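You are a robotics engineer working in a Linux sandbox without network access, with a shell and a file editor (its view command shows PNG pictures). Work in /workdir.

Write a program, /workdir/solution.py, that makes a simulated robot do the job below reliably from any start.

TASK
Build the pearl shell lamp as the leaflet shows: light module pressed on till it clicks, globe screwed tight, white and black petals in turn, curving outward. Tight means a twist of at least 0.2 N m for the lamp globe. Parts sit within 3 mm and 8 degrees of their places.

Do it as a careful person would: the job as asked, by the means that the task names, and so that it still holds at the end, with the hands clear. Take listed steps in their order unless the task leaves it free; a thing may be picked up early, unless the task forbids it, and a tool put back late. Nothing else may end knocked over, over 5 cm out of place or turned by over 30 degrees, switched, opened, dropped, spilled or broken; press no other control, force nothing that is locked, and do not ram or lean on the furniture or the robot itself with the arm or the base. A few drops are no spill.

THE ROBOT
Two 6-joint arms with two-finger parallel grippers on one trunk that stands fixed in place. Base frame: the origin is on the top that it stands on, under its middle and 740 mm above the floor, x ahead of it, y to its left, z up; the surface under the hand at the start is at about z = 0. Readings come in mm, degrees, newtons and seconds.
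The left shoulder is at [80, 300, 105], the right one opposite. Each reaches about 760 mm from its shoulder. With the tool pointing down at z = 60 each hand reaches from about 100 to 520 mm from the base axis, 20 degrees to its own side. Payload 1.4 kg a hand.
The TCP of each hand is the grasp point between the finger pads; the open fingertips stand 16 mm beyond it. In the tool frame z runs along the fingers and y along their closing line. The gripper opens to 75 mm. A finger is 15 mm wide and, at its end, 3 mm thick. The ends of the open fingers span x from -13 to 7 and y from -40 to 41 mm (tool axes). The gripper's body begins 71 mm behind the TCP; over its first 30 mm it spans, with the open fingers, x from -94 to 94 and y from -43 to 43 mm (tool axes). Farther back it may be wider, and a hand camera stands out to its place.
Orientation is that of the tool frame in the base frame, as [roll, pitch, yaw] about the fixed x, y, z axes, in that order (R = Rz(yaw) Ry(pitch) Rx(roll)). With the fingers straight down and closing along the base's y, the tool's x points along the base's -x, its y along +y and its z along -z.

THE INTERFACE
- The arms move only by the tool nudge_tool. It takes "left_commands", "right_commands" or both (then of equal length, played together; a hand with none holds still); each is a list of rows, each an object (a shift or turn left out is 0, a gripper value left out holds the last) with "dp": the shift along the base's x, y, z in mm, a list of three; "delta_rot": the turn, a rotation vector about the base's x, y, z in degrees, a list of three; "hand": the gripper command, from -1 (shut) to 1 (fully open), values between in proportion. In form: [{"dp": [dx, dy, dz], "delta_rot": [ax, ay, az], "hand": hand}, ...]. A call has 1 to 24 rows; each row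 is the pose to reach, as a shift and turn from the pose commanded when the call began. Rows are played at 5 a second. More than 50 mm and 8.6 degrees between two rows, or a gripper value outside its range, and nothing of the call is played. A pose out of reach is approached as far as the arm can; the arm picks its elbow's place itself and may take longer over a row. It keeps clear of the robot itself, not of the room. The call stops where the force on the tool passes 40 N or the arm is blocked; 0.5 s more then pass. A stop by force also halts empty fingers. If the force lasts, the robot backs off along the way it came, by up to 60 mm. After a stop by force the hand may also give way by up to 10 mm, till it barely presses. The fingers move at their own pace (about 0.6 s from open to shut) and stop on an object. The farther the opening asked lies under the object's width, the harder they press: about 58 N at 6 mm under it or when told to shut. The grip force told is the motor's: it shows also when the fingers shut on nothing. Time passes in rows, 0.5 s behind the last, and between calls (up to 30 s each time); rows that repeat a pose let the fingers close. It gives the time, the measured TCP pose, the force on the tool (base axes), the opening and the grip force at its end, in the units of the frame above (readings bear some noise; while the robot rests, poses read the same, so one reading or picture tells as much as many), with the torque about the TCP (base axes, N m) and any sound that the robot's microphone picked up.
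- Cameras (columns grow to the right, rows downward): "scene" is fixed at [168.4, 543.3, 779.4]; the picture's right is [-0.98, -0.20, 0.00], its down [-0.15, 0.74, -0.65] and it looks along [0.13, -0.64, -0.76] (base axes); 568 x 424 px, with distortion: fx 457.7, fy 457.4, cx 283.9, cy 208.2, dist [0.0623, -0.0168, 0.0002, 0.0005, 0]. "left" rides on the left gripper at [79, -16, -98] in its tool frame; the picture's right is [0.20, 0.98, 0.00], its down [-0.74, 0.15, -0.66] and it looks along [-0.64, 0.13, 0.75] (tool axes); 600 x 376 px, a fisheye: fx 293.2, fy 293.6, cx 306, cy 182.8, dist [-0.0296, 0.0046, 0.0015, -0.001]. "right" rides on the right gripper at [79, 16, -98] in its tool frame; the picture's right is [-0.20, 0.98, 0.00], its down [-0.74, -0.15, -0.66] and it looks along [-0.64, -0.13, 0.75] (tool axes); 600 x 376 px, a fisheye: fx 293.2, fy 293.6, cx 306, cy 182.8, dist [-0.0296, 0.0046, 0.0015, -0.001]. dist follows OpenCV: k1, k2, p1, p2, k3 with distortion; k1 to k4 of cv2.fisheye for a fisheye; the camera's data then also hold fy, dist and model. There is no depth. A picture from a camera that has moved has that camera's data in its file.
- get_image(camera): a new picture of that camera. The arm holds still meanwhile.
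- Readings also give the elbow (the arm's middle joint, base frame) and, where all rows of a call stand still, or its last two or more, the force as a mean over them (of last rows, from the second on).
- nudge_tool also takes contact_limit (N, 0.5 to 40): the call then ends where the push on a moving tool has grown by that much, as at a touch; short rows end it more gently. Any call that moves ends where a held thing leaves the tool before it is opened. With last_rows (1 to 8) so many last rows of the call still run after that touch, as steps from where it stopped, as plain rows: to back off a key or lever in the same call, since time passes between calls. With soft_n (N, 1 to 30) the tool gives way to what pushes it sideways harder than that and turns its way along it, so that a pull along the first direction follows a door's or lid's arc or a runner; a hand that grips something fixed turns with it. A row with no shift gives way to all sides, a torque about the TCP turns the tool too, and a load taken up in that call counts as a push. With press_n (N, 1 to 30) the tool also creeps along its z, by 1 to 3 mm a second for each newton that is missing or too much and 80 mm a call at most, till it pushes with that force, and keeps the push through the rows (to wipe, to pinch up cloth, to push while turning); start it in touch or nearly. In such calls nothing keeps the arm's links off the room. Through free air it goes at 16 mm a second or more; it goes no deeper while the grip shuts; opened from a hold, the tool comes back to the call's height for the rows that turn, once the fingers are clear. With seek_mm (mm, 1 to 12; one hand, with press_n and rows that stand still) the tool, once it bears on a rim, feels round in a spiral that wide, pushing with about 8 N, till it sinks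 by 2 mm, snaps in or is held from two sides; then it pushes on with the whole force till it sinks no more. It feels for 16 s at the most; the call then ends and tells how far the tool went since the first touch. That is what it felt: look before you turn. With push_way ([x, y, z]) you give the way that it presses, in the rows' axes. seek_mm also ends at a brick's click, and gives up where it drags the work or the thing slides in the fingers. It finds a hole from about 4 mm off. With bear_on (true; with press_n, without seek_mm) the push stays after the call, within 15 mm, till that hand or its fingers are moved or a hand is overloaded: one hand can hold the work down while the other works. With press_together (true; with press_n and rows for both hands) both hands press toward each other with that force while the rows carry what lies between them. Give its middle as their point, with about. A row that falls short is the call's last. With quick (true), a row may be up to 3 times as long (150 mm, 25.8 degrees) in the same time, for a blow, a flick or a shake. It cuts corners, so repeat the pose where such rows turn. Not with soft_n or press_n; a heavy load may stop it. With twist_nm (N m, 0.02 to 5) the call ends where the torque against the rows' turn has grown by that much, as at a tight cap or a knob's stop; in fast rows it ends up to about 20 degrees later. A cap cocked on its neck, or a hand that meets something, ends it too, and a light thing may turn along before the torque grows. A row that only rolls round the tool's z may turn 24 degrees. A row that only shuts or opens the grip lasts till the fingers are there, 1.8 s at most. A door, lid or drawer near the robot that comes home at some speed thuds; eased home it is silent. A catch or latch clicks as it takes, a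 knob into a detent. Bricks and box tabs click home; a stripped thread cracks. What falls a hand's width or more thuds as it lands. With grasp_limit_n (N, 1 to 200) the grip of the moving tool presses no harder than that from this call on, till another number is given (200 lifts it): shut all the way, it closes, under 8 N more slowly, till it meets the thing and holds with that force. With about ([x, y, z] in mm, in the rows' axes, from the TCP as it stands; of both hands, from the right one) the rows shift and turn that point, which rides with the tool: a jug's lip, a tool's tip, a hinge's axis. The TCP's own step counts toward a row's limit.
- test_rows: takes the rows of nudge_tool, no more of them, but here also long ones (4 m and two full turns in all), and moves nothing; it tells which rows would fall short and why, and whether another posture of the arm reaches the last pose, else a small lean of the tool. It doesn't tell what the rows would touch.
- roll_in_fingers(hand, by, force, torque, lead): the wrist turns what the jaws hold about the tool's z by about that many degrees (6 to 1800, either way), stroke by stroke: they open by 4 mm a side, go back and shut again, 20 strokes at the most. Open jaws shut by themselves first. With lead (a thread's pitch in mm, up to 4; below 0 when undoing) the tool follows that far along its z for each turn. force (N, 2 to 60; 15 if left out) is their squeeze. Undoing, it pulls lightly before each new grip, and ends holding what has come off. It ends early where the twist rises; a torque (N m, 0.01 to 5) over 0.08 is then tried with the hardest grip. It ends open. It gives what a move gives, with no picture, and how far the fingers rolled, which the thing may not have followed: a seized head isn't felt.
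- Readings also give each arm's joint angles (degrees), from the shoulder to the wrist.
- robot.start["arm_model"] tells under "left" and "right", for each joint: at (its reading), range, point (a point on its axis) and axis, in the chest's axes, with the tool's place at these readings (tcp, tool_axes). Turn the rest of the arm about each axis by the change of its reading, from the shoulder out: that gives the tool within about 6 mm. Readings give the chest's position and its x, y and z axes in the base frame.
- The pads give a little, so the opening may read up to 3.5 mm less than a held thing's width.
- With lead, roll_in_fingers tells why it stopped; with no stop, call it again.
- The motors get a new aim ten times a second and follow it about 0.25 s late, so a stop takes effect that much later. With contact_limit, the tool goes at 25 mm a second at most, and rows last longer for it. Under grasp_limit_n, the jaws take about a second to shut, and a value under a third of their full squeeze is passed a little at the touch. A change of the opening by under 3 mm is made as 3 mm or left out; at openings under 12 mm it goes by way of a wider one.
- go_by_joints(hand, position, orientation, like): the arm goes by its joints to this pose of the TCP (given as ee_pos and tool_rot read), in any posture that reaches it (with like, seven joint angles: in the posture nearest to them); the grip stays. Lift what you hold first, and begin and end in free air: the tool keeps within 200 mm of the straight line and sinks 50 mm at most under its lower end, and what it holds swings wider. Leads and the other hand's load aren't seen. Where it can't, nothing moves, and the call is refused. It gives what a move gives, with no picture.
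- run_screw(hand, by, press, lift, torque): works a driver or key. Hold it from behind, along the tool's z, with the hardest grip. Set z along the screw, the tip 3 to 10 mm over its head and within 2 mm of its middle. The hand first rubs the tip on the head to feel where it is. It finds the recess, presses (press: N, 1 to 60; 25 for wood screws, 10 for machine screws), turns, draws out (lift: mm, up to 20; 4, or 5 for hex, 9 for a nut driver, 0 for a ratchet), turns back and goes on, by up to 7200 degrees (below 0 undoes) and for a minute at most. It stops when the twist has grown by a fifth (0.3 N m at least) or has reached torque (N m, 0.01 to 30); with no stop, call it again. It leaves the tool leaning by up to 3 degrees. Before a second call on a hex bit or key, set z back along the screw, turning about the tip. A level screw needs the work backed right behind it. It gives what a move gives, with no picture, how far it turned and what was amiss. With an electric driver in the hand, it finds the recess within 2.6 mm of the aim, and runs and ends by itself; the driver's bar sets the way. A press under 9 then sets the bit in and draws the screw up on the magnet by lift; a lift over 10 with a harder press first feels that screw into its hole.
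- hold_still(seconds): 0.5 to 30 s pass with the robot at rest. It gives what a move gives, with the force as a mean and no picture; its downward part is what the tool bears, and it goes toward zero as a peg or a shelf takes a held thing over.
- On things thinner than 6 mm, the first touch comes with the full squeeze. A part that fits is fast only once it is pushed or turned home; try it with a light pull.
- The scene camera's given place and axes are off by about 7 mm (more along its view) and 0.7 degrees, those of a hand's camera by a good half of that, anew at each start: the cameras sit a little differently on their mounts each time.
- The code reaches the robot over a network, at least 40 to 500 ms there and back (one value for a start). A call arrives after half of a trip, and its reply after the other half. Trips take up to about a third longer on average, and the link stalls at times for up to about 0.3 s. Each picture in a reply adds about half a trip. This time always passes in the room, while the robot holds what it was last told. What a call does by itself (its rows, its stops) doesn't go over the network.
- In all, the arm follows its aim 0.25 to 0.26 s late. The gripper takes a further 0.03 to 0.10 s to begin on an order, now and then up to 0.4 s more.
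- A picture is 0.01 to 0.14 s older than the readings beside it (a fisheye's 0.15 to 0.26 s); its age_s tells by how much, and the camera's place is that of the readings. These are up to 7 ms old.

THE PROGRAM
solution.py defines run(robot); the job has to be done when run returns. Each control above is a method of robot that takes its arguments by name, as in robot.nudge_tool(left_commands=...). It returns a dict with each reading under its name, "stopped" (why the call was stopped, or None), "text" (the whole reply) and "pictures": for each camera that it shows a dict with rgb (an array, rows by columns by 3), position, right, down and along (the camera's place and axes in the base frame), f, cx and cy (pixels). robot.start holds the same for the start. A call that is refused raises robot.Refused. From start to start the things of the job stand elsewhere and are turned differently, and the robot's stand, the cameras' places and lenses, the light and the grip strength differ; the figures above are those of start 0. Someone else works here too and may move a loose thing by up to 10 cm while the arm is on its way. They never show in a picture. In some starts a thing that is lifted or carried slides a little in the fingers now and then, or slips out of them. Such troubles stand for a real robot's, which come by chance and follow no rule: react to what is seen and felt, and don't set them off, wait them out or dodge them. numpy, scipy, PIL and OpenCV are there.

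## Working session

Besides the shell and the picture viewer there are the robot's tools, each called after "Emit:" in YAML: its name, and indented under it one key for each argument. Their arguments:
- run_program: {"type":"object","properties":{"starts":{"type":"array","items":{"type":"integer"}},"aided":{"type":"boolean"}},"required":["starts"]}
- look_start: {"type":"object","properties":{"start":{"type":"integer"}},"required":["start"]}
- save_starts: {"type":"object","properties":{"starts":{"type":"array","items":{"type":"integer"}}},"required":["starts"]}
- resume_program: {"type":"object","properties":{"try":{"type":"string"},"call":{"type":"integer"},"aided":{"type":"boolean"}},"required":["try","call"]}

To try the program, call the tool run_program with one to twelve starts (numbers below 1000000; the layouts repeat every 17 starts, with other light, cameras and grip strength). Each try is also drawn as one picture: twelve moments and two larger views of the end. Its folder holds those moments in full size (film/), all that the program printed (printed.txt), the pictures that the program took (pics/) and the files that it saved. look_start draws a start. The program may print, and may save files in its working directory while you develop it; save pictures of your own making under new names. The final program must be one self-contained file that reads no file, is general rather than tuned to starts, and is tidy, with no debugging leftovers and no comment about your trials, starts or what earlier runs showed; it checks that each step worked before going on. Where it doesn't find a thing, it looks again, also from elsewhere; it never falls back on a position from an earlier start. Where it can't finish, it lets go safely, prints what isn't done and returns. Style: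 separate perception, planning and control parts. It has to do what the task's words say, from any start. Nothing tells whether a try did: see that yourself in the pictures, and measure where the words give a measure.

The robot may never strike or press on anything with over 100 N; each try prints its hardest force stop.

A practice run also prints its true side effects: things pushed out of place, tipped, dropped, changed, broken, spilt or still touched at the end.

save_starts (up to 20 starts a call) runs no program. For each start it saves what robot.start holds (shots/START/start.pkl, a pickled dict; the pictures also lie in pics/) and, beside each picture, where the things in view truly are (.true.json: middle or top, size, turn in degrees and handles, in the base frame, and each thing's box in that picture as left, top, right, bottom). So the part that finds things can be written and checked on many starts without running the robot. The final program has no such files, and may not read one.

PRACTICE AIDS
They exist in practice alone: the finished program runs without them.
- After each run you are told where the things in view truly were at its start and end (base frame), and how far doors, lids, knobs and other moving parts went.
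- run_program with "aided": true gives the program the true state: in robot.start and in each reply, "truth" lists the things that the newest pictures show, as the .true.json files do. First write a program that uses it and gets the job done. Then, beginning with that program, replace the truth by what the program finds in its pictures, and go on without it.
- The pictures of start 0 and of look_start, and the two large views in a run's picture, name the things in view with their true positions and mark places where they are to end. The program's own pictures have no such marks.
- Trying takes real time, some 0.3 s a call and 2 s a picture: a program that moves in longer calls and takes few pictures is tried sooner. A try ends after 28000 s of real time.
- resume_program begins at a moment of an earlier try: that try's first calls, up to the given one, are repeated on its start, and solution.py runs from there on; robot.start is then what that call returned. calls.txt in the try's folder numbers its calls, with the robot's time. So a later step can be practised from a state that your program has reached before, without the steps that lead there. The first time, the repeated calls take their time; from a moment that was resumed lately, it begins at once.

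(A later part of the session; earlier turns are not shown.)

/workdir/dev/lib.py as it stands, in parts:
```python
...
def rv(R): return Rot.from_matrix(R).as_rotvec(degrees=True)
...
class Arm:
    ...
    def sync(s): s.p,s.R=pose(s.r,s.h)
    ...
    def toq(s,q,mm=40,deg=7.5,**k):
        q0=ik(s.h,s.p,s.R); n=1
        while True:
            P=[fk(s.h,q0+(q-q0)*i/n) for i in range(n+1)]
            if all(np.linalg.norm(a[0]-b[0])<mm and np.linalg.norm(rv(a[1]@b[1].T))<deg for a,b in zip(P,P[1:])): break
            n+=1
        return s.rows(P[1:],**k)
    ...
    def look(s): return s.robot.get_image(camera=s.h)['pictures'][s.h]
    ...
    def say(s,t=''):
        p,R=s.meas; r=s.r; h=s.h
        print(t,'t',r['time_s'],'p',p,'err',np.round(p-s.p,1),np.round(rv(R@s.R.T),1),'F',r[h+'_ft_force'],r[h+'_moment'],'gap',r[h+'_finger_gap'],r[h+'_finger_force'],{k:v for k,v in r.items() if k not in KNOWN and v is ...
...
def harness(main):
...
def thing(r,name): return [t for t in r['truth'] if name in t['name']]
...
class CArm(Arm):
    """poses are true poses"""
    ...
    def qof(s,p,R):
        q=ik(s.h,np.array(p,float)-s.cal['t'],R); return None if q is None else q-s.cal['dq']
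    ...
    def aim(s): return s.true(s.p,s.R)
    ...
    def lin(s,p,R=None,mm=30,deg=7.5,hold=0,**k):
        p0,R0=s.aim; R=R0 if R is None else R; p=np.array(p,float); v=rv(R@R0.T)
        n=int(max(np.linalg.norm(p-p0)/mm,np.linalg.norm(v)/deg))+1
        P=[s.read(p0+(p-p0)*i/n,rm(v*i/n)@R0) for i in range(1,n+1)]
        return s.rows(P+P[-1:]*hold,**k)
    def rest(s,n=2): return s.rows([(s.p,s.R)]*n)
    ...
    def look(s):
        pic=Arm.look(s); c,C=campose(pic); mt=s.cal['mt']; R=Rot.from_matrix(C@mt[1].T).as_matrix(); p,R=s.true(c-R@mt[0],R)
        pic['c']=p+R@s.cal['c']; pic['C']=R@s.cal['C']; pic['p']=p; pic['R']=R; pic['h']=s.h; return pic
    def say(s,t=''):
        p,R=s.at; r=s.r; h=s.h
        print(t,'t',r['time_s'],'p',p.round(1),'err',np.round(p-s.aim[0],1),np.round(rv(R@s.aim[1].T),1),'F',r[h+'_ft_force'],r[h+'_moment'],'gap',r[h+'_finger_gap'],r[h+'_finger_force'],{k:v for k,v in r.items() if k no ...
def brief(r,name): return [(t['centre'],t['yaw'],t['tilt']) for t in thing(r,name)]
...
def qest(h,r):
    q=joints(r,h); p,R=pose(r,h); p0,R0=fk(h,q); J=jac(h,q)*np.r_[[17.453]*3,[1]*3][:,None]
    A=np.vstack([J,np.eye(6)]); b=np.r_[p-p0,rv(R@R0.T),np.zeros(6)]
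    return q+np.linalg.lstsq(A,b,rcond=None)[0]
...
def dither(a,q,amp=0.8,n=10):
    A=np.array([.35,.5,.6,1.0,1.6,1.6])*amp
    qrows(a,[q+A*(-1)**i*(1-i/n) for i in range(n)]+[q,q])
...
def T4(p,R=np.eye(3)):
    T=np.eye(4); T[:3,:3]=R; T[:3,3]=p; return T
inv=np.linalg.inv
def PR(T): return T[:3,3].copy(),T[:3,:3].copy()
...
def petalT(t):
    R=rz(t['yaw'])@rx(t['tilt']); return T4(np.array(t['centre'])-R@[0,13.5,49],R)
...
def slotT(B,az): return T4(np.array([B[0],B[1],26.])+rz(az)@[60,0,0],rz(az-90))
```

```bash
cd /workdir; cat dev/lib.py; cat solution.py
```

```text
import numpy as np, pickle, cv2
from scipy.spatial.transform import Rotation as Rot
SIDE={'left':1.,'right':-1.}
def rx(a): return Rot.from_euler('x',a,degrees=True).as_matrix()
def ry(a): return Rot.from_euler('y',a,degrees=True).as_matrix()
def rz(a): return Rot.from_euler('z',a,degrees=True).as_matrix()
T0=np.array([[0,0,1.],[0,1,0],[-1,0,0]])
LO=np.array([-148,-88,2,-88,2,-118.]); HI=np.array([173,118,175,88,178,118.])
def fk(h,q,full=False):
    s=SIDE[h]
    R=rz(-s*q[0]); p=np.array([60,300*s,105.])+R@[20,0,0]; pts=[p]
    R=R@ry(q[1]); p=p+R@[0,0,264.]; pts.append(p)
    R=R@ry(q[2]-90); p=p+R@[245,0,60.]; pts.append(p)
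    R=R@ry(q[3]); p=p+R@[74,0,0.]; pts.append(p)
    R=R@rz(s*(q[4]-90))@rx(-s*q[5]); p=p+R@[166.3,0,-44.]
    return (p,R@T0,pts) if full else (p,R@T0)
def ik(h,p,R):
    s=SIDE[h]
    W=p-166.3*R[:,2]-44*R[:,0]-[60,300*s,105]
    a=np.degrees(np.arctan2(W[1],W[0]))
    M=rz(-a)@R@T0.T
    z=M[:,0]
    q6=np.degrees(np.arcsin(np.clip(z[1],-1,1))); pit=np.degrees(np.arctan2(-z[2],z[0]))
    if pit<-90: pit+=360
    N=rz(-q6)@ry(-pit)@M
    roll=np.degrees(np.arctan2(N[2,1],N[1,1]))
    r=np.hypot(W[0],W[1])-20-74*np.cos(np.radians(pit)); zz=W[2]+74*np.sin(np.radians(pit))
    L1,L2=264.,np.hypot(245,60); d=np.hypot(r,zz)
    c=(d*d-L1*L1-L2*L2)/(2*L1*L2)
    if abs(c)>1: return None
    b=np.arccos(c)
    q2=np.degrees(np.arctan2(r,zz)-np.arctan2(L2*np.sin(b),L1+L2*np.cos(b)))
    q4=np.degrees(b+np.arctan2(60,245))
    return np.array([-s*a,q2,q4,pit-q2-(q4-90),90+s*q6,-s*roll])
def margin(q): return -99 if q is None else float(np.min(np.minimum(q-LO,HI-q)))
def pose(r,h): return np.array(r[h+'_ee_pos']),Rot.from_euler('xyz',r[h+'_tool_rot'],degrees=True).as_matrix()
def joints(r,h): return np.delete(np.array(r[h+'_joint angles']),2)
D=np.diag([-1.,1,-1])
def ori(yaw,pitch,roll=0): return rz(yaw)@ry(-pitch)@D@rz(roll)
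def eul(R): return [float(x) for x in Rot.from_matrix(R).as_euler('xyz',degrees=True)]
def rv(R): return Rot.from_matrix(R).as_rotvec(degrees=True)
def rm(v): return Rot.from_rotvec(v,degrees=True).as_matrix()
if __name__=='__main__':
    d=pickle.load(open('/workdir/shots/0/start.pkl','rb'))
    for h in SIDE:
        p,R=pose(d,h); q=joints(d,h); print(p,fk(h,q)[0],rv(R.T@fk(h,q)[1]),q,ik(h,p,R))
        q=np.array([20,30,80,40,60,50.]); print(ik(h,*fk(h,q)))
    for z in (20,60,80,110,140):
      for pit in (0,10,20,30,45,60,90):
        rs=[r for r in range(50,800,5) if margin(ik('left',np.array([60.+r,300,z]),ori(0,pit)))>1]
        print(z,pit,rs[0] if rs else None,rs[-1] if rs else None,end=' | ')
      print()
def dgo(robot,h,p,R):
    p=np.array(p,float); q=ik(h,p,R)
    if q is None: print('no ik',p); return None
    try:
        r=robot.go_by_joints(hand=h,position=list(map(float,p)),orientation=eul(R))
        pp,RR=pose(r,h)
        print(r['time_s'],r['stopped'],'q',np.round(q,1),np.round(joints(r,h)-q,1),'err',np.round(pp-p,1),np.round(rv(RR@R.T),1),r[h+'_ft_force'])
        return r
    except robot.Refused as e: print('refused',e,np.round(q,1))
class Log:
    """wraps robot, records all calls"""
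    def __init__(s,robot): s.r=robot; s.start=robot.start; s.Refused=robot.Refused; s.log=[('start',{},robot.start)]
    def __getattr__(s,n):
        f=getattr(s.r,n)
        def g(**k):
            r=f(**k); s.log.append((n,k,r)); return r
        return g
    def save(s): pickle.dump(s.log,open('log.pkl','wb'))
class Arm:
    def __init__(s,robot,h):
        s.robot=robot; s.h=h; s.r=robot.start; s.sync()
    def sync(s): s.p,s.R=pose(s.r,s.h)
    def jump(s,q):
        p,R=fk(s.h,q); s.r=s.robot.go_by_joints(hand=s.h,position=list(map(float,p)),orientation=eul(R)); s.p,s.R=p,R
    def rows(s,poses,hand=None,**k):
        for i in range(0,len(poses),24):
            ch=poses[i:i+24]
            rows=[{'dp':[float(x) for x in p-s.p],'delta_rot':[float(x) for x in rv(R@s.R.T)]} for p,R in ch]
            if hand is not None:
                for r in rows: r['hand']=hand
            s.r=s.robot.nudge_tool(**{s.h+'_commands':rows},**k)
            if s.r['stopped']:
                print('stopped:',s.r['stopped']); s.sync(); return False
            s.p,s.R=ch[-1]
        return True
    def toq(s,q,mm=40,deg=7.5,**k):
        q0=ik(s.h,s.p,s.R); n=1
        while True:
            P=[fk(s.h,q0+(q-q0)*i/n) for i in range(n+1)]
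            if all(np.linalg.norm(a[0]-b[0])<mm and np.linalg.norm(rv(a[1]@b[1].T))<deg for a,b in zip(P,P[1:])): break
            n+=1
        return s.rows(P[1:],**k)
    def line(s,p,R=None,mm=30,deg=7.5,hold=0,**k):
        R=s.R if R is None else R; p=np.array(p,float); v=rv(R@s.R.T)
        n=int(max(np.linalg.norm(p-s.p)/mm,np.linalg.norm(v)/deg))+1
        return s.rows([(s.p+(p-s.p)*i/n,rm(v*i/n)@s.R) for i in range(1,n+1)]+[(p,R)]*hold,**k)
    def grip(s,v,**k): return s.rows([(s.p,s.R)],hand=v,**k)
    def look(s): return s.robot.get_image(camera=s.h)['pictures'][s.h]
    @property
    def q(s): return joints(s.r,s.h)
    @property
    def meas(s): return pose(s.r,s.h)
    def say(s,t=''):
        p,R=s.meas; r=s.r; h=s.h
        print(t,'t',r['time_s'],'p',p,'err',np.round(p-s.p,1),np.round(rv(R@s.R.T),1),'F',r[h+'_ft_force'],r[h+'_moment'],'gap',r[h+'_finger_gap'],r[h+'_finger_force'],{k:v for k,v in r.items() if k not in KNOWN and v is not None and 'allow' not in k})
KNOWN={'text','time_s','chest position','chest axes','truth','pictures','arm_model'}|{h+'_'+k for h in SIDE for k in ('ee_pos','tool_rot','ft_force','moment','finger_gap','finger_force','joint angles','elbow')}
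def campose(pic): return np.array(pic['position']),np.array([pic['right'],pic['down'],pic['along']]).T
def proj_c(pic,X):
    X=np.asarray(X,float); k=pic['dist']
    if pic['model']=='fisheye':
        r=np.hypot(X[...,0],X[...,1]); t=np.arctan2(r,X[...,2]); t2=t*t
        s=t*(1+t2*(k[0]+t2*(k[1]+t2*(k[2]+t2*k[3]))))/np.maximum(r,1e-9)
        return np.stack([pic['f']*X[...,0]*s+pic['cx'],pic['fy']*X[...,1]*s+pic['cy']],-1)
    x=X[...,0]/X[...,2];y=X[...,1]/X[...,2];r2=x*x+y*y;s=1+r2*(k[0]+r2*(k[1]+r2*k[4]))
    return np.stack([pic['f']*(x*s+2*k[2]*x*y+k[3]*(r2+2*x*x))+pic['cx'],pic['fy']*(y*s+k[2]*(r2+2*y*y)+2*k[3]*x*y)+pic['cy']],-1)
def ray_c(pic,uv):
    uv=np.asarray(uv,float); k=pic['dist']; x=(uv[...,0]-pic['cx'])/pic['f']; y=(uv[...,1]-pic['cy'])/pic['fy']
    d=np.maximum(np.hypot(x,y),1e-9); t=d.copy()
    if pic['model']=='fisheye':
        for _ in range(8): t2=t*t; t=d/(1+t2*(k[0]+t2*(k[1]+t2*(k[2]+t2*k[3]))))
    else:
        for _ in range(8): t2=t*t; t=d/(1+t2*(k[0]+t2*k[1]))
        t=np.arctan(t)
    return np.stack([x/d*np.sin(t),y/d*np.sin(t),np.cos(t)],-1)
def mount(start,h):
    p,R=pose(start,h); c,C=campose(start['pictures'][h]); return R.T@(c-p),R.T@C
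def harness(main):
    def run(robot):
        import sys,contextlib,traceback
        robot=Log(robot); np.set_printoptions(precision=2,suppress=True,linewidth=200)
        with open('out.txt','w') as f, contextlib.redirect_stdout(f):
            try: main(robot)
            except Exception: traceback.print_exc(file=f); traceback.print_exc()
            finally: robot.save()
    return run
def thing(r,name): return [t for t in r['truth'] if name in t['name']]
import os,re
def startno(): return int(re.search(r'start(\d+)',os.getcwd()).group(1))
class CArm(Arm):
    """poses are true poses"""
    def __init__(s,robot,h,cal=None):
        s.cal=(cal or pickle.load(open(f'/workdir/dev/cal_{startno()}.pkl','rb')))[h]; Arm.__init__(s,robot,h)
    def true(s,p,R):
        p,R=fk(s.h,ik(s.h,p,R)+s.cal['dq']); return p+s.cal['t'],R
    def qof(s,p,R):
        q=ik(s.h,np.array(p,float)-s.cal['t'],R); return None if q is None else q-s.cal['dq']
    def read(s,p,R): return fk(s.h,s.qof(p,R))
    @property
    def at(s): return s.true(*s.meas)
    @property
    def aim(s): return s.true(s.p,s.R)
    def go(s,p,R,**k):
        q=s.qof(p,R); assert margin(q)>0,(q,p); return s.toq(q,**k)
    def lin(s,p,R=None,mm=30,deg=7.5,hold=0,**k):
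        p0,R0=s.aim; R=R0 if R is None else R; p=np.array(p,float); v=rv(R@R0.T)
        n=int(max(np.linalg.norm(p-p0)/mm,np.linalg.norm(v)/deg))+1
        P=[s.read(p0+(p-p0)*i/n,rm(v*i/n)@R0) for i in range(1,n+1)]
        return s.rows(P+P[-1:]*hold,**k)
    def rest(s,n=2): return s.rows([(s.p,s.R)]*n)
    def settle(s,p,R,tol=1.0,n=4):
        p=np.array(p,float)
        for i in range(n):
            s.rest(); e=p-s.at[0]
            if np.linalg.norm(e)<tol: break
            s.lin(s.aim[0]+0.8*e,R)
    def look(s):
        pic=Arm.look(s); c,C=campose(pic); mt=s.cal['mt']; R=Rot.from_matrix(C@mt[1].T).as_matrix(); p,R=s.true(c-R@mt[0],R)
        pic['c']=p+R@s.cal['c']; pic['C']=R@s.cal['C']; pic['p']=p; pic['R']=R; pic['h']=s.h; return pic
    def say(s,t=''):
        p,R=s.at; r=s.r; h=s.h
        print(t,'t',r['time_s'],'p',p.round(1),'err',np.round(p-s.aim[0],1),np.round(rv(R@s.aim[1].T),1),'F',r[h+'_ft_force'],r[h+'_moment'],'gap',r[h+'_finger_gap'],r[h+'_finger_force'],{k:v for k,v in r.items() if k not in KNOWN and v is not None and 'allow' not in k})
def brief(r,name): return [(t['centre'],t['yaw'],t['tilt']) for t in thing(r,name)]
def pics(run): return [r['pictures'][k['camera']] for n,k,r in pickle.load(open(f'/workdir/runs/{run}/log.pkl','rb')) if n=='get_image']
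def P2(pic,X): return proj_c(pic,(np.asarray(X,float)-pic['c'])@pic['C'])
def samp(im,uv,m=cv2.INTER_LINEAR):
    sh=uv.shape[:-1]; u=uv.reshape(-1,sh[-1],2).astype(np.float32)
    return cv2.remap(im,u[...,0],u[...,1],m).reshape(sh+im.shape[2:])
def zoom(pic,X,mm=130,n=300):
    d=np.array(X,float)-pic['c']; d/=np.linalg.norm(d); r=np.cross(d,[0,0,1]); r/=np.linalg.norm(r); dn=np.cross(d,r)
    g=np.linspace(-mm/2,mm/2,n); return samp(pic['rgb'],P2(pic,X+g[None,:,None]*r+g[:,None,None]*dn),cv2.INTER_CUBIC)
def sheet(ims,cols,fn='a'):
    ims=list(ims)
    while len(ims)%cols: ims.append(ims[0]*0)
    cv2.imwrite(f'/workdir/view/{fn}.png',np.vstack([np.hstack(ims[k:k+cols]) for k in range(0,len(ims),cols)])[...,::-1])
KP=np.array([350,350,350,50,14,12.])
def jac(h,q):
    p,R=fk(h,q); J=np.zeros((6,6))
    for i in range(6):
        d=np.zeros(6); d[i]=1e-3; p2,R2=fk(h,q+d); J[:3,i]=(p2-p)/np.radians(1e-3)/1000; J[3:,i]=rv(R2@R.T)/1e-3
    return J
def qest(h,r):
    q=joints(r,h); p,R=pose(r,h); p0,R0=fk(h,q); J=jac(h,q)*np.r_[[17.453]*3,[1]*3][:,None]
    A=np.vstack([J,np.eye(6)]); b=np.r_[p-p0,rv(R@R0.T),np.zeros(6)]
    return q+np.linalg.lstsq(A,b,rcond=None)[0]
def qrows(a,Q,**k): return a.rows([fk(a.h,q) for q in Q],**k)
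def dither(a,q,amp=0.8,n=10):
    A=np.array([.35,.5,.6,1.0,1.6,1.6])*amp
    qrows(a,[q+A*(-1)**i*(1-i/n) for i in range(n)]+[q,q])
def push(a,F,at=None,q=None,n=4,**k):
    """command = present joints + deflection that gives force F at point at"""
    q=qest(a.h,a.r) if q is None else q; p=a.at[0]; W=np.r_[F,np.cross((at-p)/1000,F) if at is not None else np.zeros(3)]
    q1=q+np.degrees(jac(a.h,q).T@W/KP); q0=ik(a.h,a.p,a.R)
    return qrows(a,[q0+(q1-q0)*(i+1)/n for i in range(n)]+[q1]*2,**k)
def T4(p,R=np.eye(3)):
    T=np.eye(4); T[:3,:3]=R; T[:3,3]=p; return T
inv=np.linalg.inv
def PR(T): return T[:3,3].copy(),T[:3,:3].copy()
def frame(z,y): z=np.array(z,float); y=np.array(y,float); return np.c_[np.cross(y,z),y,z]
def meet(h1,G1s,h2,G2s,centre,n=3000,seed=0):
    rng=np.random.default_rng(seed); best=(-999,)
    def sc(T,G1,G2):
        m=min(margin(ik(h,*PR(T@G@T4([0,0,-d])))) for h,G in ((h1,G1),(h2,G2)) for d in (0,60))
        return min(m,25)-100*max(0,(T@G2)[2,2]+.4)-np.linalg.norm(T[:3,3]-centre)/20
    for i in range(n):
        G1=G1s[rng.integers(len(G1s))]; G2=G2s[rng.integers(len(G2s))]
        R=ori(-SIDE[h1]*rng.uniform(20,100),rng.uniform(20,70),rng.uniform(-180,180))@G1[:3,:3].T
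        T=T4(centre+rng.normal(0,20,3),R); s=sc(T,G1,G2)
        if s>best[0]: best=(s,T,G1,G2)
    return best
def petalT(t):
    R=rz(t['yaw'])@rx(t['tilt']); return T4(np.array(t['centre'])-R@[0,13.5,49],R)
def tabgrasp(flip,lean=0):
    return T4([0,0,4],frame([0,-1,0],[1,0,0]))@T4([0,0,0],rz(180*flip))@T4([0,0,0],ry((18+lean)*(1 if flip else -1)))@T4([0,0,-8.5])
def facegrasp(flip,psi,s=28.):
    c,sn=np.cos(np.radians(s)),np.sin(np.radians(s))
    return T4([0,12.8,72],frame([0,-sn,-c],[0,c,-sn]))@T4([0,0,0],ry(psi))@T4([0,0,0],rz(180*flip))@T4([0,0,-8.])
def slotT(B,az): return T4(np.array([B[0],B[1],26.])+rz(az)@[60,0,0],rz(az-90))
import sys; sys.path.insert(0,'/workdir/dev')
from lib import *
FL=1
def main(robot):
    a=CArm(robot,'left'); b=CArm(robot,'right'); B=np.array([301,53,0.]); Z=np.array([0,0,1.])
    def near(r,p): return min(thing(r,'petal'),key=lambda t:np.linalg.norm(np.array(t['centre'])-p))
    def T(a,p): t=near(a.r,p); print('      ',t['centre'],t['yaw'],t['tilt']); return t
    def to(a,T,n=1):
        q=a.qof(*PR(T)); a.toq(q); dither(a,q)
        for i in range(n): q=q+a.qof(*PR(T))-qest(a.h,a.r); a.toq(q); dither(a,q)
    a.grip(1); a.rest(); a.sync(); a.go(B+170*Z,ori(-45,15))
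    O=petalT(dict(centre=[224,383,10],yaw=-22,tilt=108)); G1=tabgrasp(FL); G2=facegrasp(0,0)
    bias=T4([0,0,0])
    a.go(*PR(T4(90*Z)@O@G1),hand=-0.1); a.rest(); a.look(); to(a,T4(25*Z)@O@G1,0); a.look()
    a.lin(a.aim[0]-24*Z,mm=6,hold=2); a.say('at'); a.look(); a.grip(-1,grasp_limit_n=30); a.say('grip'); T(a,O[:3,3]); a.look()
    s,H,_,_=meet('left',[G1],'right',[G2],np.array([330,-60,190.])); print(s,H,a.qof(*PR(H@G1)),b.qof(*PR(H@G2)))
    b.go(*PR(H@G2@T4([0,0,-90])),hand=0.2)
    a.lin(a.aim[0]+100*Z); a.rest(); a.look(); a.go(*PR(T4(40*Z)@H@G1)); to(a,H@G1); a.say('H'); t=T(a,H[:3,3]); print((H@[0,13.5,49,1])); a.look()
    H[:3,3]+=t['centre']-(H@[0,13.5,49,1])[:3]
    to(b,H@G2@T4([0,0,-55])); b.say('pre'); b.look(); a.look()
    b.lin(*PR(T4(b.aim[0]-b.at[0])@H@G2),mm=10,hold=2); b.say('in'); b.look(); a.look()
    b.grip(-1,grasp_limit_n=30); b.say('grip'); T(b,H[:3,3]); b.look()
    assert b.r['right_finger_gap']>1
    a.grip(0); a.say('open'); T(a,H[:3,3]); a.lin(*PR(H@G1@T4([0,0,-50]))); a.rest(); a.say('back'); T(a,H[:3,3]); a.look(); b.look()
    a.go([300,220,130],ori(-90,35))
    S=slotT(B,-128)
    b.go(*PR(T4(60*Z)@S@G2)); to(b,T4(24*Z)@S@G2); b.say('above'); T(b,S[:3,3]); print(T4(24*Z)@S@[0,13.5,49,1]); b.look(); a.look()
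run=harness(main)
```

```bash
cd /workdir; tail -5 runs/025_start30/calls.txt; cat runs/025_start30/out.txt; cat dev/fing.py; cat dev/cal.py; cat shots/13/pics/*scene*.true.json | head -c 2500
```

```text
269 522.4 s nudge_tool
270 523.5 s nudge_tool
271 526.9 s nudge_tool
272 527.4 s get_image
273 528.0 s get_image
at t 458.2 p [240.9 426.8  22.1] err [-0.7  0.2  1.5] [-0.2  0.1  0.1] F [-0.4, 0.8, 1.9] [-0.02, 0.05, -0.03] gap 33.0 0.1 {'left_mean force': [-0.77, 0.21, 1.94], 'right_mean force': [-0.54, -0.15, -0.23]}
grip t 460.7 p [240.9 427.2  21.1] err [-0.7  0.7  0.5] [-0.2  0.   0.2] F [-2.4, -1.6, 0.1] [0.02, -0.04, -0.01] gap 15.0 28.1 {'left_mean force': [0.02, 0.83, 0.75], 'right_mean force': [-0.25, 0.24, -0.02]}
       [219.0, 386.0, 10.0] -22.0 108
24.040509479615938 [[  0.65  -0.37  -0.66 335.93]
 [ -0.51   0.43  -0.74 -42.31]
 [  0.56   0.83   0.09 185.5 ]
 [  0.     0.     0.     1.  ]] [36.64  5.77 97.74 40.43 63.56 91.2 ] [ 44.36 -41.31 135.14  23.26 102.02  50.78]
H t 483.8 p [334.3 -40.4 192.6] err [-0.2  1.5 -1.6] [0.4 0.3 0.4] F [-2.7, 1.4, -2.9] [0.01, -0.02, 0.06] gap 15.0 28.2 {}
       [301.0, -75.0, 198.0] -38.0 85
[298.49 -72.91 201.17   1.  ]
pre t 493.4 p [ 237.4 -120.6  227.5] err [-1.9 -0.5 -2.6] [-0.3  0.4  0.1] F [-0.6, 0.5, -2.3] [-0.06, 0.04, 0.02] gap 45.0 0.0 {}
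in t 497.3 p [280.6 -96.  203.6] err [-1.2 -0.5 -2.3] [-0.5  0.5 -0.3] F [-1.3, -0.4, -0.9] [-0.02, 0.09, -0.01] gap 45.0 0.1 {'left_mean force': [-2.85, 1.21, -1.62], 'right_mean force': [-1.5, 0.52, 0.75]}
grip t 501.8 p [280.6 -94.2 206.5] err [-1.2  1.3  0.6] [0.1 0.3 0.2] F [-0.9, -0.1, -0.4] [0.07, 0.03, 0.04] gap 3.9 29.8 {'left_mean force': [-2.14, 1.0, -0.96], 'right_mean force': [-1.27, -0.12, -1.43]}
       [301.0, -74.0, 201.0] -37.0 83
open t 503.8 p [335.5 -40.6 193.1] err [ 1.   1.4 -1.1] [0.2 0.2 0.4] F [-0.7, 0.8, 0.3] [0.08, 0.05, 0.02] gap 38.1 0.0 {'left_mean force': [-1.57, 0.7, -0.5], 'right_mean force': [-0.56, 0.28, -0.87]}
       [302.0, -74.0, 200.0] -37.0 82
back t 506.5 p [329.6 -11.1 223.5] err [ 2.2 -1.1 -3.4] [ 0.1 -0.1  0.6] F [0.3, 0.3, -2.3] [-0.01, -0.03, 0.09] gap 38.1 0.1 {'left_mean force': [-0.05, -0.38, -2.8], 'right_mean force': [-0.48, 0.04, -0.58]}
       [302.0, -74.0, 200.0] -37.0 82
above t 526.9 p [254.3  -6.8 128. ] err [ 0.1  0.4 -0.5] [-0.2  0.1 -0. ] F [-1.2, -4.0, -3.3] [0.01, -0.03, 0.03] gap 3.6 29.6 {}
       [261.0, -7.0, 98.0] 143.0 4
[255.75  -4.92  99.     1.  ]
import lamp as L, lib, pickle, numpy as np, cv2
from lamp import *
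from scipy.optimize import least_squares
np.set_printoptions(precision=2,suppress=True,linewidth=200)
# contour points of the fingers in start pictures (gap 75) and in run 011 (other gaps)
data=[]
def contour(pic,gap,M):
    g=cv2.GaussianBlur(pic['rgb'].astype(np.float32).mean(2),(0,0),0.7)
    return g
for s in range(17):
    d=pickle.load(open(f'/workdir/shots/{s}/start.pkl','rb'))
    for h in SIDES: data.append((len(data),h,d['pictures'][h],75.))
log=pickle.load(open('/workdir/runs/011_start30/log.pkl','rb'))
for n,k,r in log:
    if 'left_finger_gap' in r: gp=r['left_finger_gap']
    if n=='get_image' and k['camera']=='left': data.append((34,'left',r['pictures']['left'],gp))
print([d[3] for d in data[34:]])
MT={h:make_pose([78.5,-16.3*s,-97.7],lib.mount(d,h)[1]) for h,s in SIDES.items()}
ZS=[-40,-5,8,16]
def rings(x,side,gap):
    v=x[:24].reshape(4,6); z=[-40,x[24],x[25],16]
    R=np.array([[(xb,yib,zz),(xf,yif,zz),(xf,yof,zz),(xb,yob,zz)] for (xb,xf,yib,yif,yof,yob),zz in zip(v,z)]); R[...,1]=side*(R[...,1]+gap/2)
    return R if side>0 else R[:,::-1]
def finger(x,side,gap): return Shape(rings(x,side,gap),[DARK]*5,2.5)
x=np.array([-47,6,0,0,20,10, -24,6,0,0,8,6, -14,6,0,0,5,4, -5,6,0,0,3,3, -8,5.]); m=np.zeros((35,6))
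G=[contour(p,g,None) for _,h,p,g in data]
def edges(k,x,m,W):
    i,h,pic,gap=data[k]; cam=MT[h]@screw(m[i]); out=[]
    for side in (1,-1):
        P,S,O,_=finger(x,side,gap).outline(cam[:3,3]); ok=P[:,2]>-36; P,O=P[ok],O[ok]
        u=lib.proj_c(pic,apply(inv(cam),P)); n=unit(lib.proj_c(pic,apply(inv(cam),P+O*.1))-u)
        s=np.arange(-W-1,W+1.1,.5); pr=lib.samp(G[k],u[:,None]+s[None,:,None]*n[:,None]); g=pr[:,4:]-pr[:,:-4]; j=g[:,1:-1].argmax(1)+1; r=np.arange(len(j))
        a,b,c=g[r,j-1],g[r,j],g[r,j+1]; off=s[j+2]+.25*(a-c)/np.minimum(a-2*b+c,-1e-6); ok=(b>12)&(abs(off)<W-.5)
        out.append((side,P[ok],(u+off[:,None]*n)[ok],n[ok]))
    return out
def fitm(k,x,m,W):
    E=edges(k,x,m,W); i,h,pic,gap=data[k]; P,U,N=(np.concatenate([e[j] for e in E]) for j in (1,2,3))
    return lambda y:((lib.proj_c(pic,apply(inv(MT[h]@screw(y)),P))-U)*N).sum(1)
SG=np.array([3,3,3,.3,.3,.3])
def fitall(W):
    for i in range(35):
        fs=[fitm(k,x,m,W) for k in range(len(data)) if data[k][0]==i]
        m[i]=least_squares(lambda y:np.concatenate([f(y)*.5 for f in fs]+[y/SG]),m[i],loss='soft_l1',f_scale=.5).x
def res(x,obs):
    o=[]
    for k,E in enumerate(obs):
        i,h,pic,gap=data[k]; cam=MT[h]@screw(m[i])
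        for side,P,U,N in E:
            R0=rings(x0,side,gap).reshape(-1,3); key=(k,side)
            if key not in WT:
                Eg=[(i*4+j,i*4+4+j) for i in range(3) for j in range(4)]+[(i*4+j,i*4+(j+1)%4) for i in range(4) for j in range(4)]; Eg=np.array(Eg); A,B=R0[Eg[:,0]],R0[Eg[:,1]]
                t=np.clip(((P[:,None]-A)*(B-A)).sum(2)/((B-A)**2).sum(1),0,1); j=norm(A+t[...,None]*(B-A)-P[:,None],axis=2).argmin(1); W=np.zeros((len(P),16)); r=np.arange(len(P)); W[r,Eg[j,0]]=1-t[r,j]; W[r,Eg[j,1]]=t[r,j]; WT[key]=W
            Q=WT[key]@rings(x,side,gap).reshape(-1,3)
            o.append(((lib.proj_c(pic,apply(inv(cam),Q))-U)*N).sum(1))
    return np.concatenate(o)
X0=x.copy(); PW=np.full(26,.7); PW[[20,21]]=10; PW[[1,7,13,19]]=3
for W in (14,12,8,6,5,4,4,4,3,3,3,3,3,3,3,3,3,3):
    fitall(W)
    if W<10:
        for h in SIDES:
            ii=[d[0] for d in data[:34] if d[1]==h]; m[ii]-=m[ii].mean(0)*.7
        obs=[edges(k,x,m,W+2) for k in range(len(data))]; x0=x.copy(); WT={}
        s=least_squares(lambda y:np.r_[res(y,obs),(y-X0)*PW],x,loss='soft_l1',f_scale=.5); x=s.x; print(W,np.median(abs(s.fun)))
fitall(3); print(x[:24].reshape(4,6),x[24:])
for h in SIDES:
    ii=[d[0] for d in data[:34] if d[1]==h]; t=np.array([(MT[h]@screw(m[i]))[:3,3]-MT[h][:3,3] for i in ii]); print(t.mean(0),t.std(0),m[ii,3:].std(0))
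print('30 left',(MT['left']@screw(m[34]))[:3,3],m[34,3:],pickle.load(open('cal_30.pkl','rb'))['left']['c'])
ims=[]
for k in (0,1,7,38,40,41):
    i,h,pic,gap=data[k]; cam=MT[h]@screw(m[i]); im=cv2.resize((255*(pic['rgb']/255.)**.6).astype(np.uint8),None,fx=2,fy=2,interpolation=cv2.INTER_CUBIC)
    for side in (1,-1):
        for u in lib.proj_c(pic,apply(inv(cam),finger(x,side,gap).outline(cam[:3,3])[0])): cv2.circle(im,tuple(np.round(u*2+.5).astype(int)),1,(255,0,0),-1)
    ims.append(im[220:520,350:850][::-1,::-1])
lib.sheet(ims,3)
from lib import *
from scipy.optimize import least_squares
import sys
def slots(pic):
    im=pic['rgb'].astype(np.float32); r=cv2.GaussianBlur(im[...,0],(0,0),0.6)
    k=cv2.getStructuringElement(cv2.MORPH_ELLIPSE,(19,19))
    bg=cv2.morphologyEx(r,cv2.MORPH_CLOSE,k); d=1-r/np.maximum(bg,1)
    n,L,st,ce=cv2.connectedComponentsWithStats((d>0.4).astype(np.uint8))
    out=[]
    for i in range(1,n):
        x,y,w,h,a=st[i]
        if a<8 or a>900 or x<4 or y<4 or x+w>596 or y+h>372: continue
        sl=np.s_[y-4:y+h+4,x-4:x+w+4]; m=(L[sl]==i).astype(np.uint8)
        m1=cv2.dilate(m,np.ones((3,3),np.uint8)); m2=cv2.dilate(m,np.ones((5,5),np.uint8)); ring=(cv2.dilate(m,np.ones((7,7),np.uint8))>0)&(m2==0)
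        c=im[sl][ring]; ok=(c[:,0]>1.3*c[:,1])&(c[:,1]>1.15*c[:,2])
        if ok.mean()<0.75: continue
        v=r[sl]; hi=np.median(v[ring]); lo=np.percentile(v[m>0],40)
        wt=np.clip((hi-v)/(hi-lo),0,1); wt=np.clip((wt-0.2)/0.6,0,1)*m1
        yy,xx=np.mgrid[sl]; out.append([(wt*xx).sum()/wt.sum(),(wt*yy).sum()/wt.sum(),wt.sum()])
    return np.array(out).reshape(-1,3)
def load(run):
    log=pickle.load(open(f'/workdir/runs/{run}/log.pkl','rb')); out=[]; last=log[0][2]; prev=last
    for n,k,r in log[1:]:
        if n=='get_image': out.append((k['camera'],r['pictures'][k['camera']],last,prev))
        elif 'time_s' in r: prev,last=last,r
    return log[0][2],out
def hexa(B,yaw,rad=60,z=38): 
    a=np.radians(yaw+60*np.arange(6)); return np.c_[B[0]+rad*np.cos(a),B[1]+rad*np.sin(a),np.full(6,z)]
def match(pic,S,B,yaw):
    c,C=campose(pic); d=ray_c(pic,S[:,:2])@C.T; P=c+d*((38-c[2])/d[:,2])[:,None]
    ok=(d[:,2]<0)&(np.linalg.norm(P[:,:2]-B[:2],axis=1)<110); S=S[ok]; H=hexa(B,yaw); U=proj_c(pic,(H-c)@C); best=None
    for i in range(len(S)):
        for j in range(6):
            if np.linalg.norm(S[i,:2]-U[j])>45: continue
            Dm=np.linalg.norm((U+S[i,:2]-U[j])[:,None]-S[None,:,:2],axis=2); sc=np.minimum(Dm.min(1),14).sum()
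            if best is None or sc<best[0]: best=(sc,[(k,S[Dm[k].argmin(),:2]) for k in range(6) if Dm[k].min()<14])
    return best[1] if best else []
if __name__=='__main__':
  for run in sys.argv[1:]:
    st,V=load(run); t=[t for t in st['truth'] if t['name']=='lamp base'][0]; B=np.array(t['centre']); data=[]
    for h,pic,r,prev in V:
        S=slots(pic); best=max((match(pic,S,B,t['yaw']+o) for o in (0,)),key=len)
        if len(best)<5: print(h,len(best),end='; '); continue
        c,C=campose(pic); H=hexa(B,t['yaw']); idx=[b[0] for b in best]; uv=np.array([b[1] for b in best])
        f=lambda x:(proj_c(pic,(H[idx]-c-x[:3])@(rm(x[3:])@C))-uv).ravel()
        s=least_squares(f,np.zeros(6)); e=np.sqrt(np.mean(s.fun**2))
        if e<0.6: data.append((h,{k:v for k,v in pic.items() if k!='rgb'},r,prev,idx,uv))
        if len(data)%6==0: print(h,len(best),np.round(s.x,1),round(e,2))
    print(len(data),'of',len(V)); pickle.dump((st,data),open(f'/workdir/runs/{run}/cal.pkl','wb'))
{"time_s": 0.0, "things": [{"name": "lamp base", "centre": [305.0, 54.0, 31.0], "size": [172.0, 172.0, 62.0], "yaw": 174.0, "tilt": 0, "foot_top_z": [0.0, 62.0], "box": [251, 195, 305, 243]}, {"name": "lamp battery", "centre": [284.0, 215.0, 20.0], "size": [28.0, 28.0, 40.0], "yaw": 153.0, "tilt": 0, "foot_top_z": [0.0, 40.0], "box": [248, 251, 259, 264]}, {"name": "white shell petal", "centre": [224.0, 383.0, 10.0], "size": [42.0, 31.0, 98.0], "yaw": -22.0, "tilt": 108, "foot_top_z": [-20.0, 39.0], "box": [219, 300, 251, 322]}, {"name": "white shell petal", "centre": [424.0, 452.0, 10.0], "size": [42.0, 31.0, 98.0], "yaw": -48.0, "tilt": 108, "foot_top_z": [-20.0, 39.0], "box": [149, 287, 185, 301]}, {"name": "white shell petal", "centre": [402.0, 309.0, 10.0], "size": [42.0, 31.0, 98.0], "yaw":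 171.0, "tilt": 108, "foot_top_z": [-20.0, 39.0], "box": [190, 250, 218, 274]}, {"name": "black shell petal", "centre": [461.0, -212.0, 10.0], "size": [42.0, 31.0, 98.0], "yaw": 29.0, "tilt": 108, "foot_top_z": [-20.0, 39.0], "box": [279, 137, 291, 159]}, {"name": "black shell petal", "centre": [319.0, -314.0, 10.0], "size": [42.0, 31.0, 98.0], "yaw": -163.0, "tilt": 108, "foot_top_z": [-20.0, 39.0], "box": [327, 136, 340, 158]}, {"name": "black shell petal", "centre": [317.0, -126.0, 10.0], "size": [42.0, 31.0, 98.0], "yaw": -12.0, "tilt": 108, "foot_top_z": [-20.0, 39.0], "box": [294, 174, 317, 191]}, {"name": "light module", "centre": [199.0, -139.0, 12.0], "size": [37.0, 37.0, 24.0], "yaw": 4.0, "tilt": 0, "foot_top_z": [0.0, 24.0], "box": [332, 189, 343, 202]}, {"name": "lamp globe", "centre": [127.0, 92.0, 29.0], "size": [58.0, 58.0, 78.0], "yaw": 127.0, "tilt": 90, "foot_top_z": [0.0, 58.0], "box": [308, 237, 330, 265]}, {"name": "leaflet", "centre": [632.0, 174.0, 133.0], "size": [420.0, 193.0, 265.0], "yaw": -86.0, "tilt": 0, "foot_top_z": [0.0, 265.0], "box": [98, 96, 236, 260]}, {"name": "polished half shell", "centre": [670.0, -350.0, 6.0], "size": [124.0, 124.0, 12.0], "yaw": -90.0, "tilt": 0, "foot_top_z": [0.0, 13.0], "box": [243, 89, 277, 114]}, {"name": "polished half shell", "centre": [610.0, -500.0, 6.0], "size": [108.0, 108.0, 12.0], "yaw": -20.0, "tilt": 0, "foot_top_z": [0.0, 13.0], "box": [281, 77, 297, 93]}]}
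```

```bash
cd /workdir; cat > solution.py <<'EOF'
import sys; sys.path.insert(0,'/workdir/dev')
from lib import *
def main(robot):
    b=CArm(robot,'right'); B=np.array([301,53,0.]); Z=np.array([0,0,1.])
    S=slotT(B,-128)
    def near(r,p): return min(thing(r,'petal'),key=lambda t:np.linalg.norm(np.array(t['centre'])-p))
    def T(tag=''):
        t=near(b.r,S[:3,3]); O=petalT(t); L=inv(S)@O; print('   ',tag,t['centre'],t['yaw'],t['tilt'],'tab in slot frame',L[:3,3].round(1),rv(L[:3,:3]).round(1),brief(b.r,'lamp base'),b.r.get('heard')); return t
    def to(a,T,n=1):
        q=a.qof(*PR(T)); a.toq(q); dither(a,q)
        for i in range(n): q=q+a.qof(*PR(T))-qest(a.h,a.r); a.toq(q); dither(a,q)
    b.rest(); b.sync(); b.lin(b.aim[0]+5*Z,hold=2); t=T(); print(t)
    G=inv(petalT(t))@T4(*b.at)
    to(b,T4(22*Z)@S@G); t=T(); b.look()
    G=inv(petalT(t))@T4(*b.at)
    to(b,T4(18*Z)@S@G); t=T(); b.look(); b.say('pre')
    for k in range(9):
        b.lin(b.aim[0]-3*Z,mm=2,hold=2); b.say(k); T()
    b.look()
run=harness(main)
EOF
```

```text
(no output)
```

Emit:
resume_program:
  try: "025_start30"
  call: 271
  aided: true

```text
start 30: the program ran to its end; ended at 566 s after 22 calls; force stops 0; side effects: petal white1 is still touched; picture: runs/026_start30/film.png
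truly, at the start (base frame, mm): lamp base middle [305.0, 54.0, 31.0], turned 174.0 degrees; lamp battery middle [284.0, 215.0, 20.0], turned 153.0 degrees; white shell petal middle [224.0, 383.0, 10.0], turned -22.0 degrees; white shell petal middle [424.0, 452.0, 10.0], turned -48.0 degrees; white shell petal middle [402.0, 309.0, 10.0], turned 171.0 degrees; black shell petal middle [461.0, -212.0, 10.0], turned 29.0 degrees; black shell petal middle [319.0, -314.0, 10.0], turned -163.0 degrees; black shell petal middle [317.0, -126.0, 10.0], turned -12.0 degrees; light module middle [199.0, -139.0, 12.0], turned 4.0 degrees; lamp globe middle [127.0, 92.0, 29.0], turned 127.0 degrees; leaflet middle [632.0, 174.0, 133.0], turned -86.0 degrees; polished half shell middle [670.0, -350.0, 6.0], turned -90.0 degrees; polished half shell middle [610.0, -500.0, 6.0], turned -20.0 degrees
truly, at the end (base frame, mm): lamp base middle [301.0, 53.0, 31.0], turned 172.0 degrees; white shell petal middle [264.0, 3.0, 83.0], turned 141.0 degrees; white shell petal middle [424.0, 452.0, 10.0], turned -48.0 degrees; white shell petal middle [402.0, 309.0, 10.0], turned 171.0 degrees; black shell petal middle [461.0, -212.0, 10.0], turned 29.0 degrees; black shell petal middle [319.0, -314.0, 10.0], turned -163.0 degrees; black shell petal middle [317.0, -126.0, 10.0], turned -12.0 degrees; lamp globe middle [301.0, 53.0, 83.0], turned 146.0 degrees; leaflet middle [632.0, 174.0, 133.0], turned -86.0 degrees
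```

```bash
cd /workdir; cat dev/o.sh; bash dev/o.sh | cut -c1-230
```

```text
#!/bin/bash
cat $(ls -d /workdir/runs/* | tail -1)/out.txt | sed -E "s/  */ /g; s/'(left|right)_mean force': \[[^]]*\],? ?//g; s/\{\}//"
 [256.0, -1.0, 99.0] 143.0 3 tab in slot frame [ 2.4 -0.7 23.4] [3. 0. 1.] [([301.0, 53.0, 31.0], 172.0, 0)] None
{'name': 'white shell petal', 'centre': [256.0, -1.0, 99.0], 'size': [42.0, 31.0, 98.0], 'yaw': 143.0, 'tilt': 3, 'foot_top_z': [49.0, 149.0]}
 [256.0, -4.0, 98.0] 142.0 7 tab in slot frame [ 0.4 5.2 21.7] [ 7. -0. -0.] [([301.0, 53.0, 31.0], 172.0, 0)] None
 [256.0, -5.0, 93.0] 142.0 14 tab in slot frame [-0.2 12.2 16.2] [14. -0. -0.] [([301.0, 53.0, 31.0], 172.0, 0)] None
pre t 548.6 p [250.7 -15.4 123.9] err [-1.2 -2.2 -2.1] [-0.3 -0. 0. ] F [0.8, 3.2, 1.4] [-0.04, 0.02, 0.0] gap 3.9 29.6 
0 t 551.0 p [251.5 -16.2 122.3] err [-0.4 -3. -0.7] [-0.3 0.1 -0.2] F [-0.3, -0.5, 0.0] [-0.09, 0.03, -0.04] gap 3.9 29.7 
 [255.0, -6.0, 92.0] 142.0 14 tab in slot frame [-0.1 13.6 15.2] [14. -0. -0.] [([301.0, 53.0, 31.0], 172.0, 0)] None
1 t 552.7 p [251.1 -15.7 119.4] err [-0.8 -2.6 -0.6] [-0.3 0.1 -0.1] F [1.3, 1.2, 2.1] [-0.05, -0.01, -0.01] gap 3.9 29.5 
 [255.0, -5.0, 89.0] 142.0 14 tab in slot frame [ 0.5 12.8 12.2] [14. -0. -0.] [([301.0, 53.0, 31.0], 172.0, 0)] None
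2 t 554.5 p [250.7 -16.6 116.3] err [-1.2 -3.4 -0.7] [-0.3 0.1 -0.1] F [1.1, 0.5, 1.6] [-0.06, 0.02, -0.02] gap 3.9 29.3 
 [255.0, -6.0, 86.0] 142.0 14 tab in slot frame [-0.1 13.6 9.2] [14. -0. -0.] [([301.0, 53.0, 31.0], 172.0, 0)] None
3 t 556.2 p [250.8 -16. 115.3] err [-1.1 -2.8 1.3] [-0.2 0. -0.1] F [-0.6, 0.1, 5.0] [-0.14, 0.12, 0.02] gap 3.9 29.1 
 [255.0, -6.0, 85.0] 142.0 14 tab in slot frame [-0.1 13.6 8.2] [14. -0. -0.] [([301.0, 53.0, 31.0], 172.0, 0)] None
4 t 557.9 p [253.4 -14.3 114.2] err [ 1.5 -1.1 3.3] [ 0.5 -0.5 -0.4] F [-2.8, -1.0, 6.8] [-0.09, 0.18, 0.01] gap 3.9 29.6 
 [258.0, -3.0, 85.0] 142.0 14 tab in slot frame [-0.6 9.4 8.2] [14. -0. -0.] [([301.0, 53.0, 31.0], 172.0, 0)] None
5 t 559.6 p [254.1 -13.7 113.7] err [ 2.2 -0.6 5.7] [ 1. -0.8 -0.4] F [-4.4, -1.5, 8.3] [-0.09, 0.19, -0.05] gap 3.9 30.1 
 [259.0, -2.0, 84.0] 142.0 15 tab in slot frame [-0.8 8.8 7.2] [15. -0. -0.] [([301.0, 53.0, 31.0], 172.0, 0)] None
6 t 561.4 p [255.1 -12. 112.7] err [3.2 1.2 7.7] [ 1.5 -1.3 -0.6] F [-4.6, -4.4, 11.9] [-0.08, 0.3, 0.04] gap 3.9 29.8 
 [260.0, -1.0, 84.0] 141.0 15 tab in slot frame [-0.9 7.4 7.2] [15. -0.1 -1. ] [([301.0, 53.0, 31.0], 172.0, 0)] None
7 t 563.2 p [255.8 -11.1 111.9] err [ 3.9 2.1 10. ] [ 1.9 -1.7 -0.6] F [-3.7, -4.8, 11.9] [-0.07, 0.25, 0.07] gap 3.9 29.1 
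 [262.0, 0.0, 84.0] 141.0 16 tab in slot frame [-1.9 6.3 7.2] [16. -0.1 -1. ] [([301.0, 53.0, 31.0], 172.0, 0)] None
8 t 565.0 p [256.9 -9.8 111.1] err [ 5. 3.4 12.2] [ 2.3 -2.1 -0.7] F [-5.0, -6.5, 13.8] [-0.07, 0.28, 0.1] gap 3.9 29.8 
 [263.0, 2.0, 84.0] 141.0 17 tab in slot frame [-1.4 5. 7.2] [17. -0.1 -1. ] [([301.0, 53.0, 31.0], 172.0, 0)] None
```

```bash
cd /workdir; cat > solution.py <<'EOF'
import sys; sys.path.insert(0,'/workdir/dev')
from lib import *
def main(robot):
    b=CArm(robot,'right'); B=np.array([301,53,0.]); Z=np.array([0,0,1.])
    S=slotT(B,-128)
    def near(r,p): return min(thing(r,'petal'),key=lambda t:np.linalg.norm(np.array(t['centre'])-p))
    def T(tag=''):
        t=near(b.r,S[:3,3]); t['tilt']*=-1; O=petalT(t); L=inv(S)@O; print('   ',tag,t['centre'],t['yaw'],t['tilt'],'tab',L[:3,3].round(1),brief(b.r,'lamp base'),b.r.get('heard')); return t
    def to(a,T,n=1):
        q=a.qof(*PR(T)); a.toq(q); dither(a,q)
        for i in range(n): q=q+a.qof(*PR(T))-qest(a.h,a.r); a.toq(q); dither(a,q)
    b.rest(); b.sync(); b.lin(b.aim[0]+5*Z,hold=2); t=T()
    G=inv(petalT(t))@T4(*b.at)
    to(b,T4(22*Z)@S@G); t=T(); b.look()
    G=inv(petalT(t))@T4(*b.at)
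    to(b,T4(18*Z)@S@G); t=T(); b.look(); b.say('pre')
    for k in range(9):
        b.lin(b.aim[0]-3*Z,mm=2,hold=2); b.say(k); T()
    b.look()
run=harness(main)
EOF
```

```text
(no output)
```

Emit:
resume_program:
  try: "025_start30"
  call: 271
  aided: true

```text
start 30: the program ran to its end; ended at 566 s after 22 calls; force stops 0; side effects: petal white1 is still touched; picture: runs/027_start30/film.png
truly, at the start (base frame, mm): lamp base middle [305.0, 54.0, 31.0], turned 174.0 degrees; lamp battery middle [284.0, 215.0, 20.0], turned 153.0 degrees; white shell petal middle [224.0, 383.0, 10.0], turned -22.0 degrees; white shell petal middle [424.0, 452.0, 10.0], turned -48.0 degrees; white shell petal middle [402.0, 309.0, 10.0], turned 171.0 degrees; black shell petal middle [461.0, -212.0, 10.0], turned 29.0 degrees; black shell petal middle [319.0, -314.0, 10.0], turned -163.0 degrees; black shell petal middle [317.0, -126.0, 10.0], turned -12.0 degrees; light module middle [199.0, -139.0, 12.0], turned 4.0 degrees; lamp globe middle [127.0, 92.0, 29.0], turned 127.0 degrees; leaflet middle [632.0, 174.0, 133.0], turned -86.0 degrees; polished half shell middle [670.0, -350.0, 6.0], turned -90.0 degrees; polished half shell middle [610.0, -500.0, 6.0], turned -20.0 degrees
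truly, at the end (base frame, mm): lamp base middle [301.0, 53.0, 31.0], turned 172.0 degrees; white shell petal middle [257.0, -4.0, 75.0], turned 142.0 degrees; white shell petal middle [424.0, 452.0, 10.0], turned -48.0 degrees; white shell petal middle [402.0, 309.0, 10.0], turned 171.0 degrees; black shell petal middle [461.0, -212.0, 10.0], turned 29.0 degrees; black shell petal middle [319.0, -314.0, 10.0], turned -163.0 degrees; black shell petal middle [317.0, -126.0, 10.0], turned -12.0 degrees; lamp globe middle [301.0, 53.0, 83.0], turned 146.0 degrees; leaflet middle [632.0, 174.0, 133.0], turned -86.0 degrees
```

```bash
cd /workdir; bash dev/o.sh | cut -c1-200
```

```text
 [256.0, -1.0, 99.0] 143.0 -3 tab [ 2.5 -5.8 24.8] [([301.0, 53.0, 31.0], 172.0, 0)] None
 [256.0, -3.0, 99.0] 142.0 -1 tab [ 1. -2.5 24.2] [([301.0, 53.0, 31.0], 172.0, 0)] None
 [256.0, -5.0, 93.0] 142.0 -1 tab [-0.2 -0.9 18.2] [([301.0, 53.0, 31.0], 172.0, 0)] None
pre t 549.0 p [256.1 -9.2 125.6] err [-0.9 -1.7 -0.9] [-0.1 -0. -0.1] F [1.4, 2.9, 2.6] [-0.03, 0.03, -0.02] gap 3.9 29.7 
0 t 551.3 p [255.6 -9.3 122.5] err [-1.4 -1.7 -1. ] [-0.2 0. -0. ] F [0.7, 2.1, 1.6] [-0.04, 0.1, -0.05] gap 3.9 29.6 
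 [256.0, -5.0, 90.0] 142.0 -1 tab [-0.2 -0.9 15.2] [([301.0, 53.0, 31.0], 172.0, 0)] None
1 t 553.1 p [255.9 -9.3 121.4] err [-1.2 -1.7 1. ] [-0.1 -0.2 0. ] F [0.8, 0.6, 7.2] [-0.13, 0.25, 0.04] gap 3.9 30.3 
 [256.0, -5.0, 89.0] 142.0 -1 tab [-0.2 -0.9 14.2] [([301.0, 53.0, 31.0], 172.0, 0)] None
2 t 554.8 p [256.3 -9.5 121. ] err [-0.7 -1.9 3.5] [ 0.1 -0.8 -0.2] F [-2.0, 0.0, 11.1] [-0.14, 0.3, 0.04] gap 3.9 30.5 
 [256.0, -5.0, 89.0] 142.0 -1 tab [-0.2 -0.9 14.2] [([301.0, 53.0, 31.0], 172.0, 0)] None
3 t 556.6 p [256.4 -8.8 116. ] err [-0.7 -1.3 1.6] [-0.1 -0.5 -0.1] F [-0.8, 0.3, 2.1] [-0.07, 0.0, 0.0] gap 3.9 29.9 
 [256.0, -4.0, 84.0] 142.0 -1 tab [ 0.4 -1.7 9.2] [([301.0, 53.0, 31.0], 172.0, 0)] None
4 t 558.3 p [256.7 -9.1 111.7] err [-0.3 -1.5 0.3] [-0. -0.4 -0.2] F [-0.3, 1.4, 2.4] [-0.09, 0.01, -0.02] gap 3.9 29.5 
 [256.0, -4.0, 80.0] 142.0 -1 tab [ 0.4 -1.7 5.2] [([301.0, 53.0, 31.0], 172.0, 0)] None
5 t 560.0 p [256.8 -9.2 109.3] err [-0.2 -1.6 0.9] [ 0.1 -0.4 -0.2] F [-0.6, 0.8, 1.2] [-0.05, -0.02, -0.03] gap 3.9 29.8 
 [256.0, -4.0, 77.0] 142.0 -1 tab [ 0.4 -1.7 2.2] [([301.0, 53.0, 31.0], 172.0, 0)] None
6 t 561.8 p [256.3 -9.1 107. ] err [-0.7 -1.5 1.6] [ 0.1 -0.4 -0.1] F [-1.3, -1.0, 4.8] [-0.07, 0.14, 0.0] gap 3.9 29.4 
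 [256.0, -4.0, 75.0] 142.0 -1 tab [ 0.4 -1.7 0.2] [([301.0, 53.0, 31.0], 172.0, 0)] None
7 t 563.5 p [256.8 -8.8 106.6] err [-0.2 -1.2 4.2] [ 0.5 -0.6 -0.2] F [-1.8, 0.4, 11.5] [-0.11, 0.32, 0.04] gap 3.9 29.9 
 [257.0, -4.0, 75.0] 142.0 -1 tab [-0.4 -2.3 0.2] [([301.0, 53.0, 31.0], 172.0, 0)] None
8 t 565.2 p [257.8 -9.2 106.2] err [ 0.8 -1.6 6.8] [ 0.5 -1.1 -0.3] F [-3.9, -1.9, 15.1] [-0.08, 0.35, 0.06] gap 3.9 30.1 
 [257.0, -4.0, 75.0] 142.0 0 tab [-0.4 -1.5 0. ] [([301.0, 53.0, 31.0], 172.0, 0)] None
```

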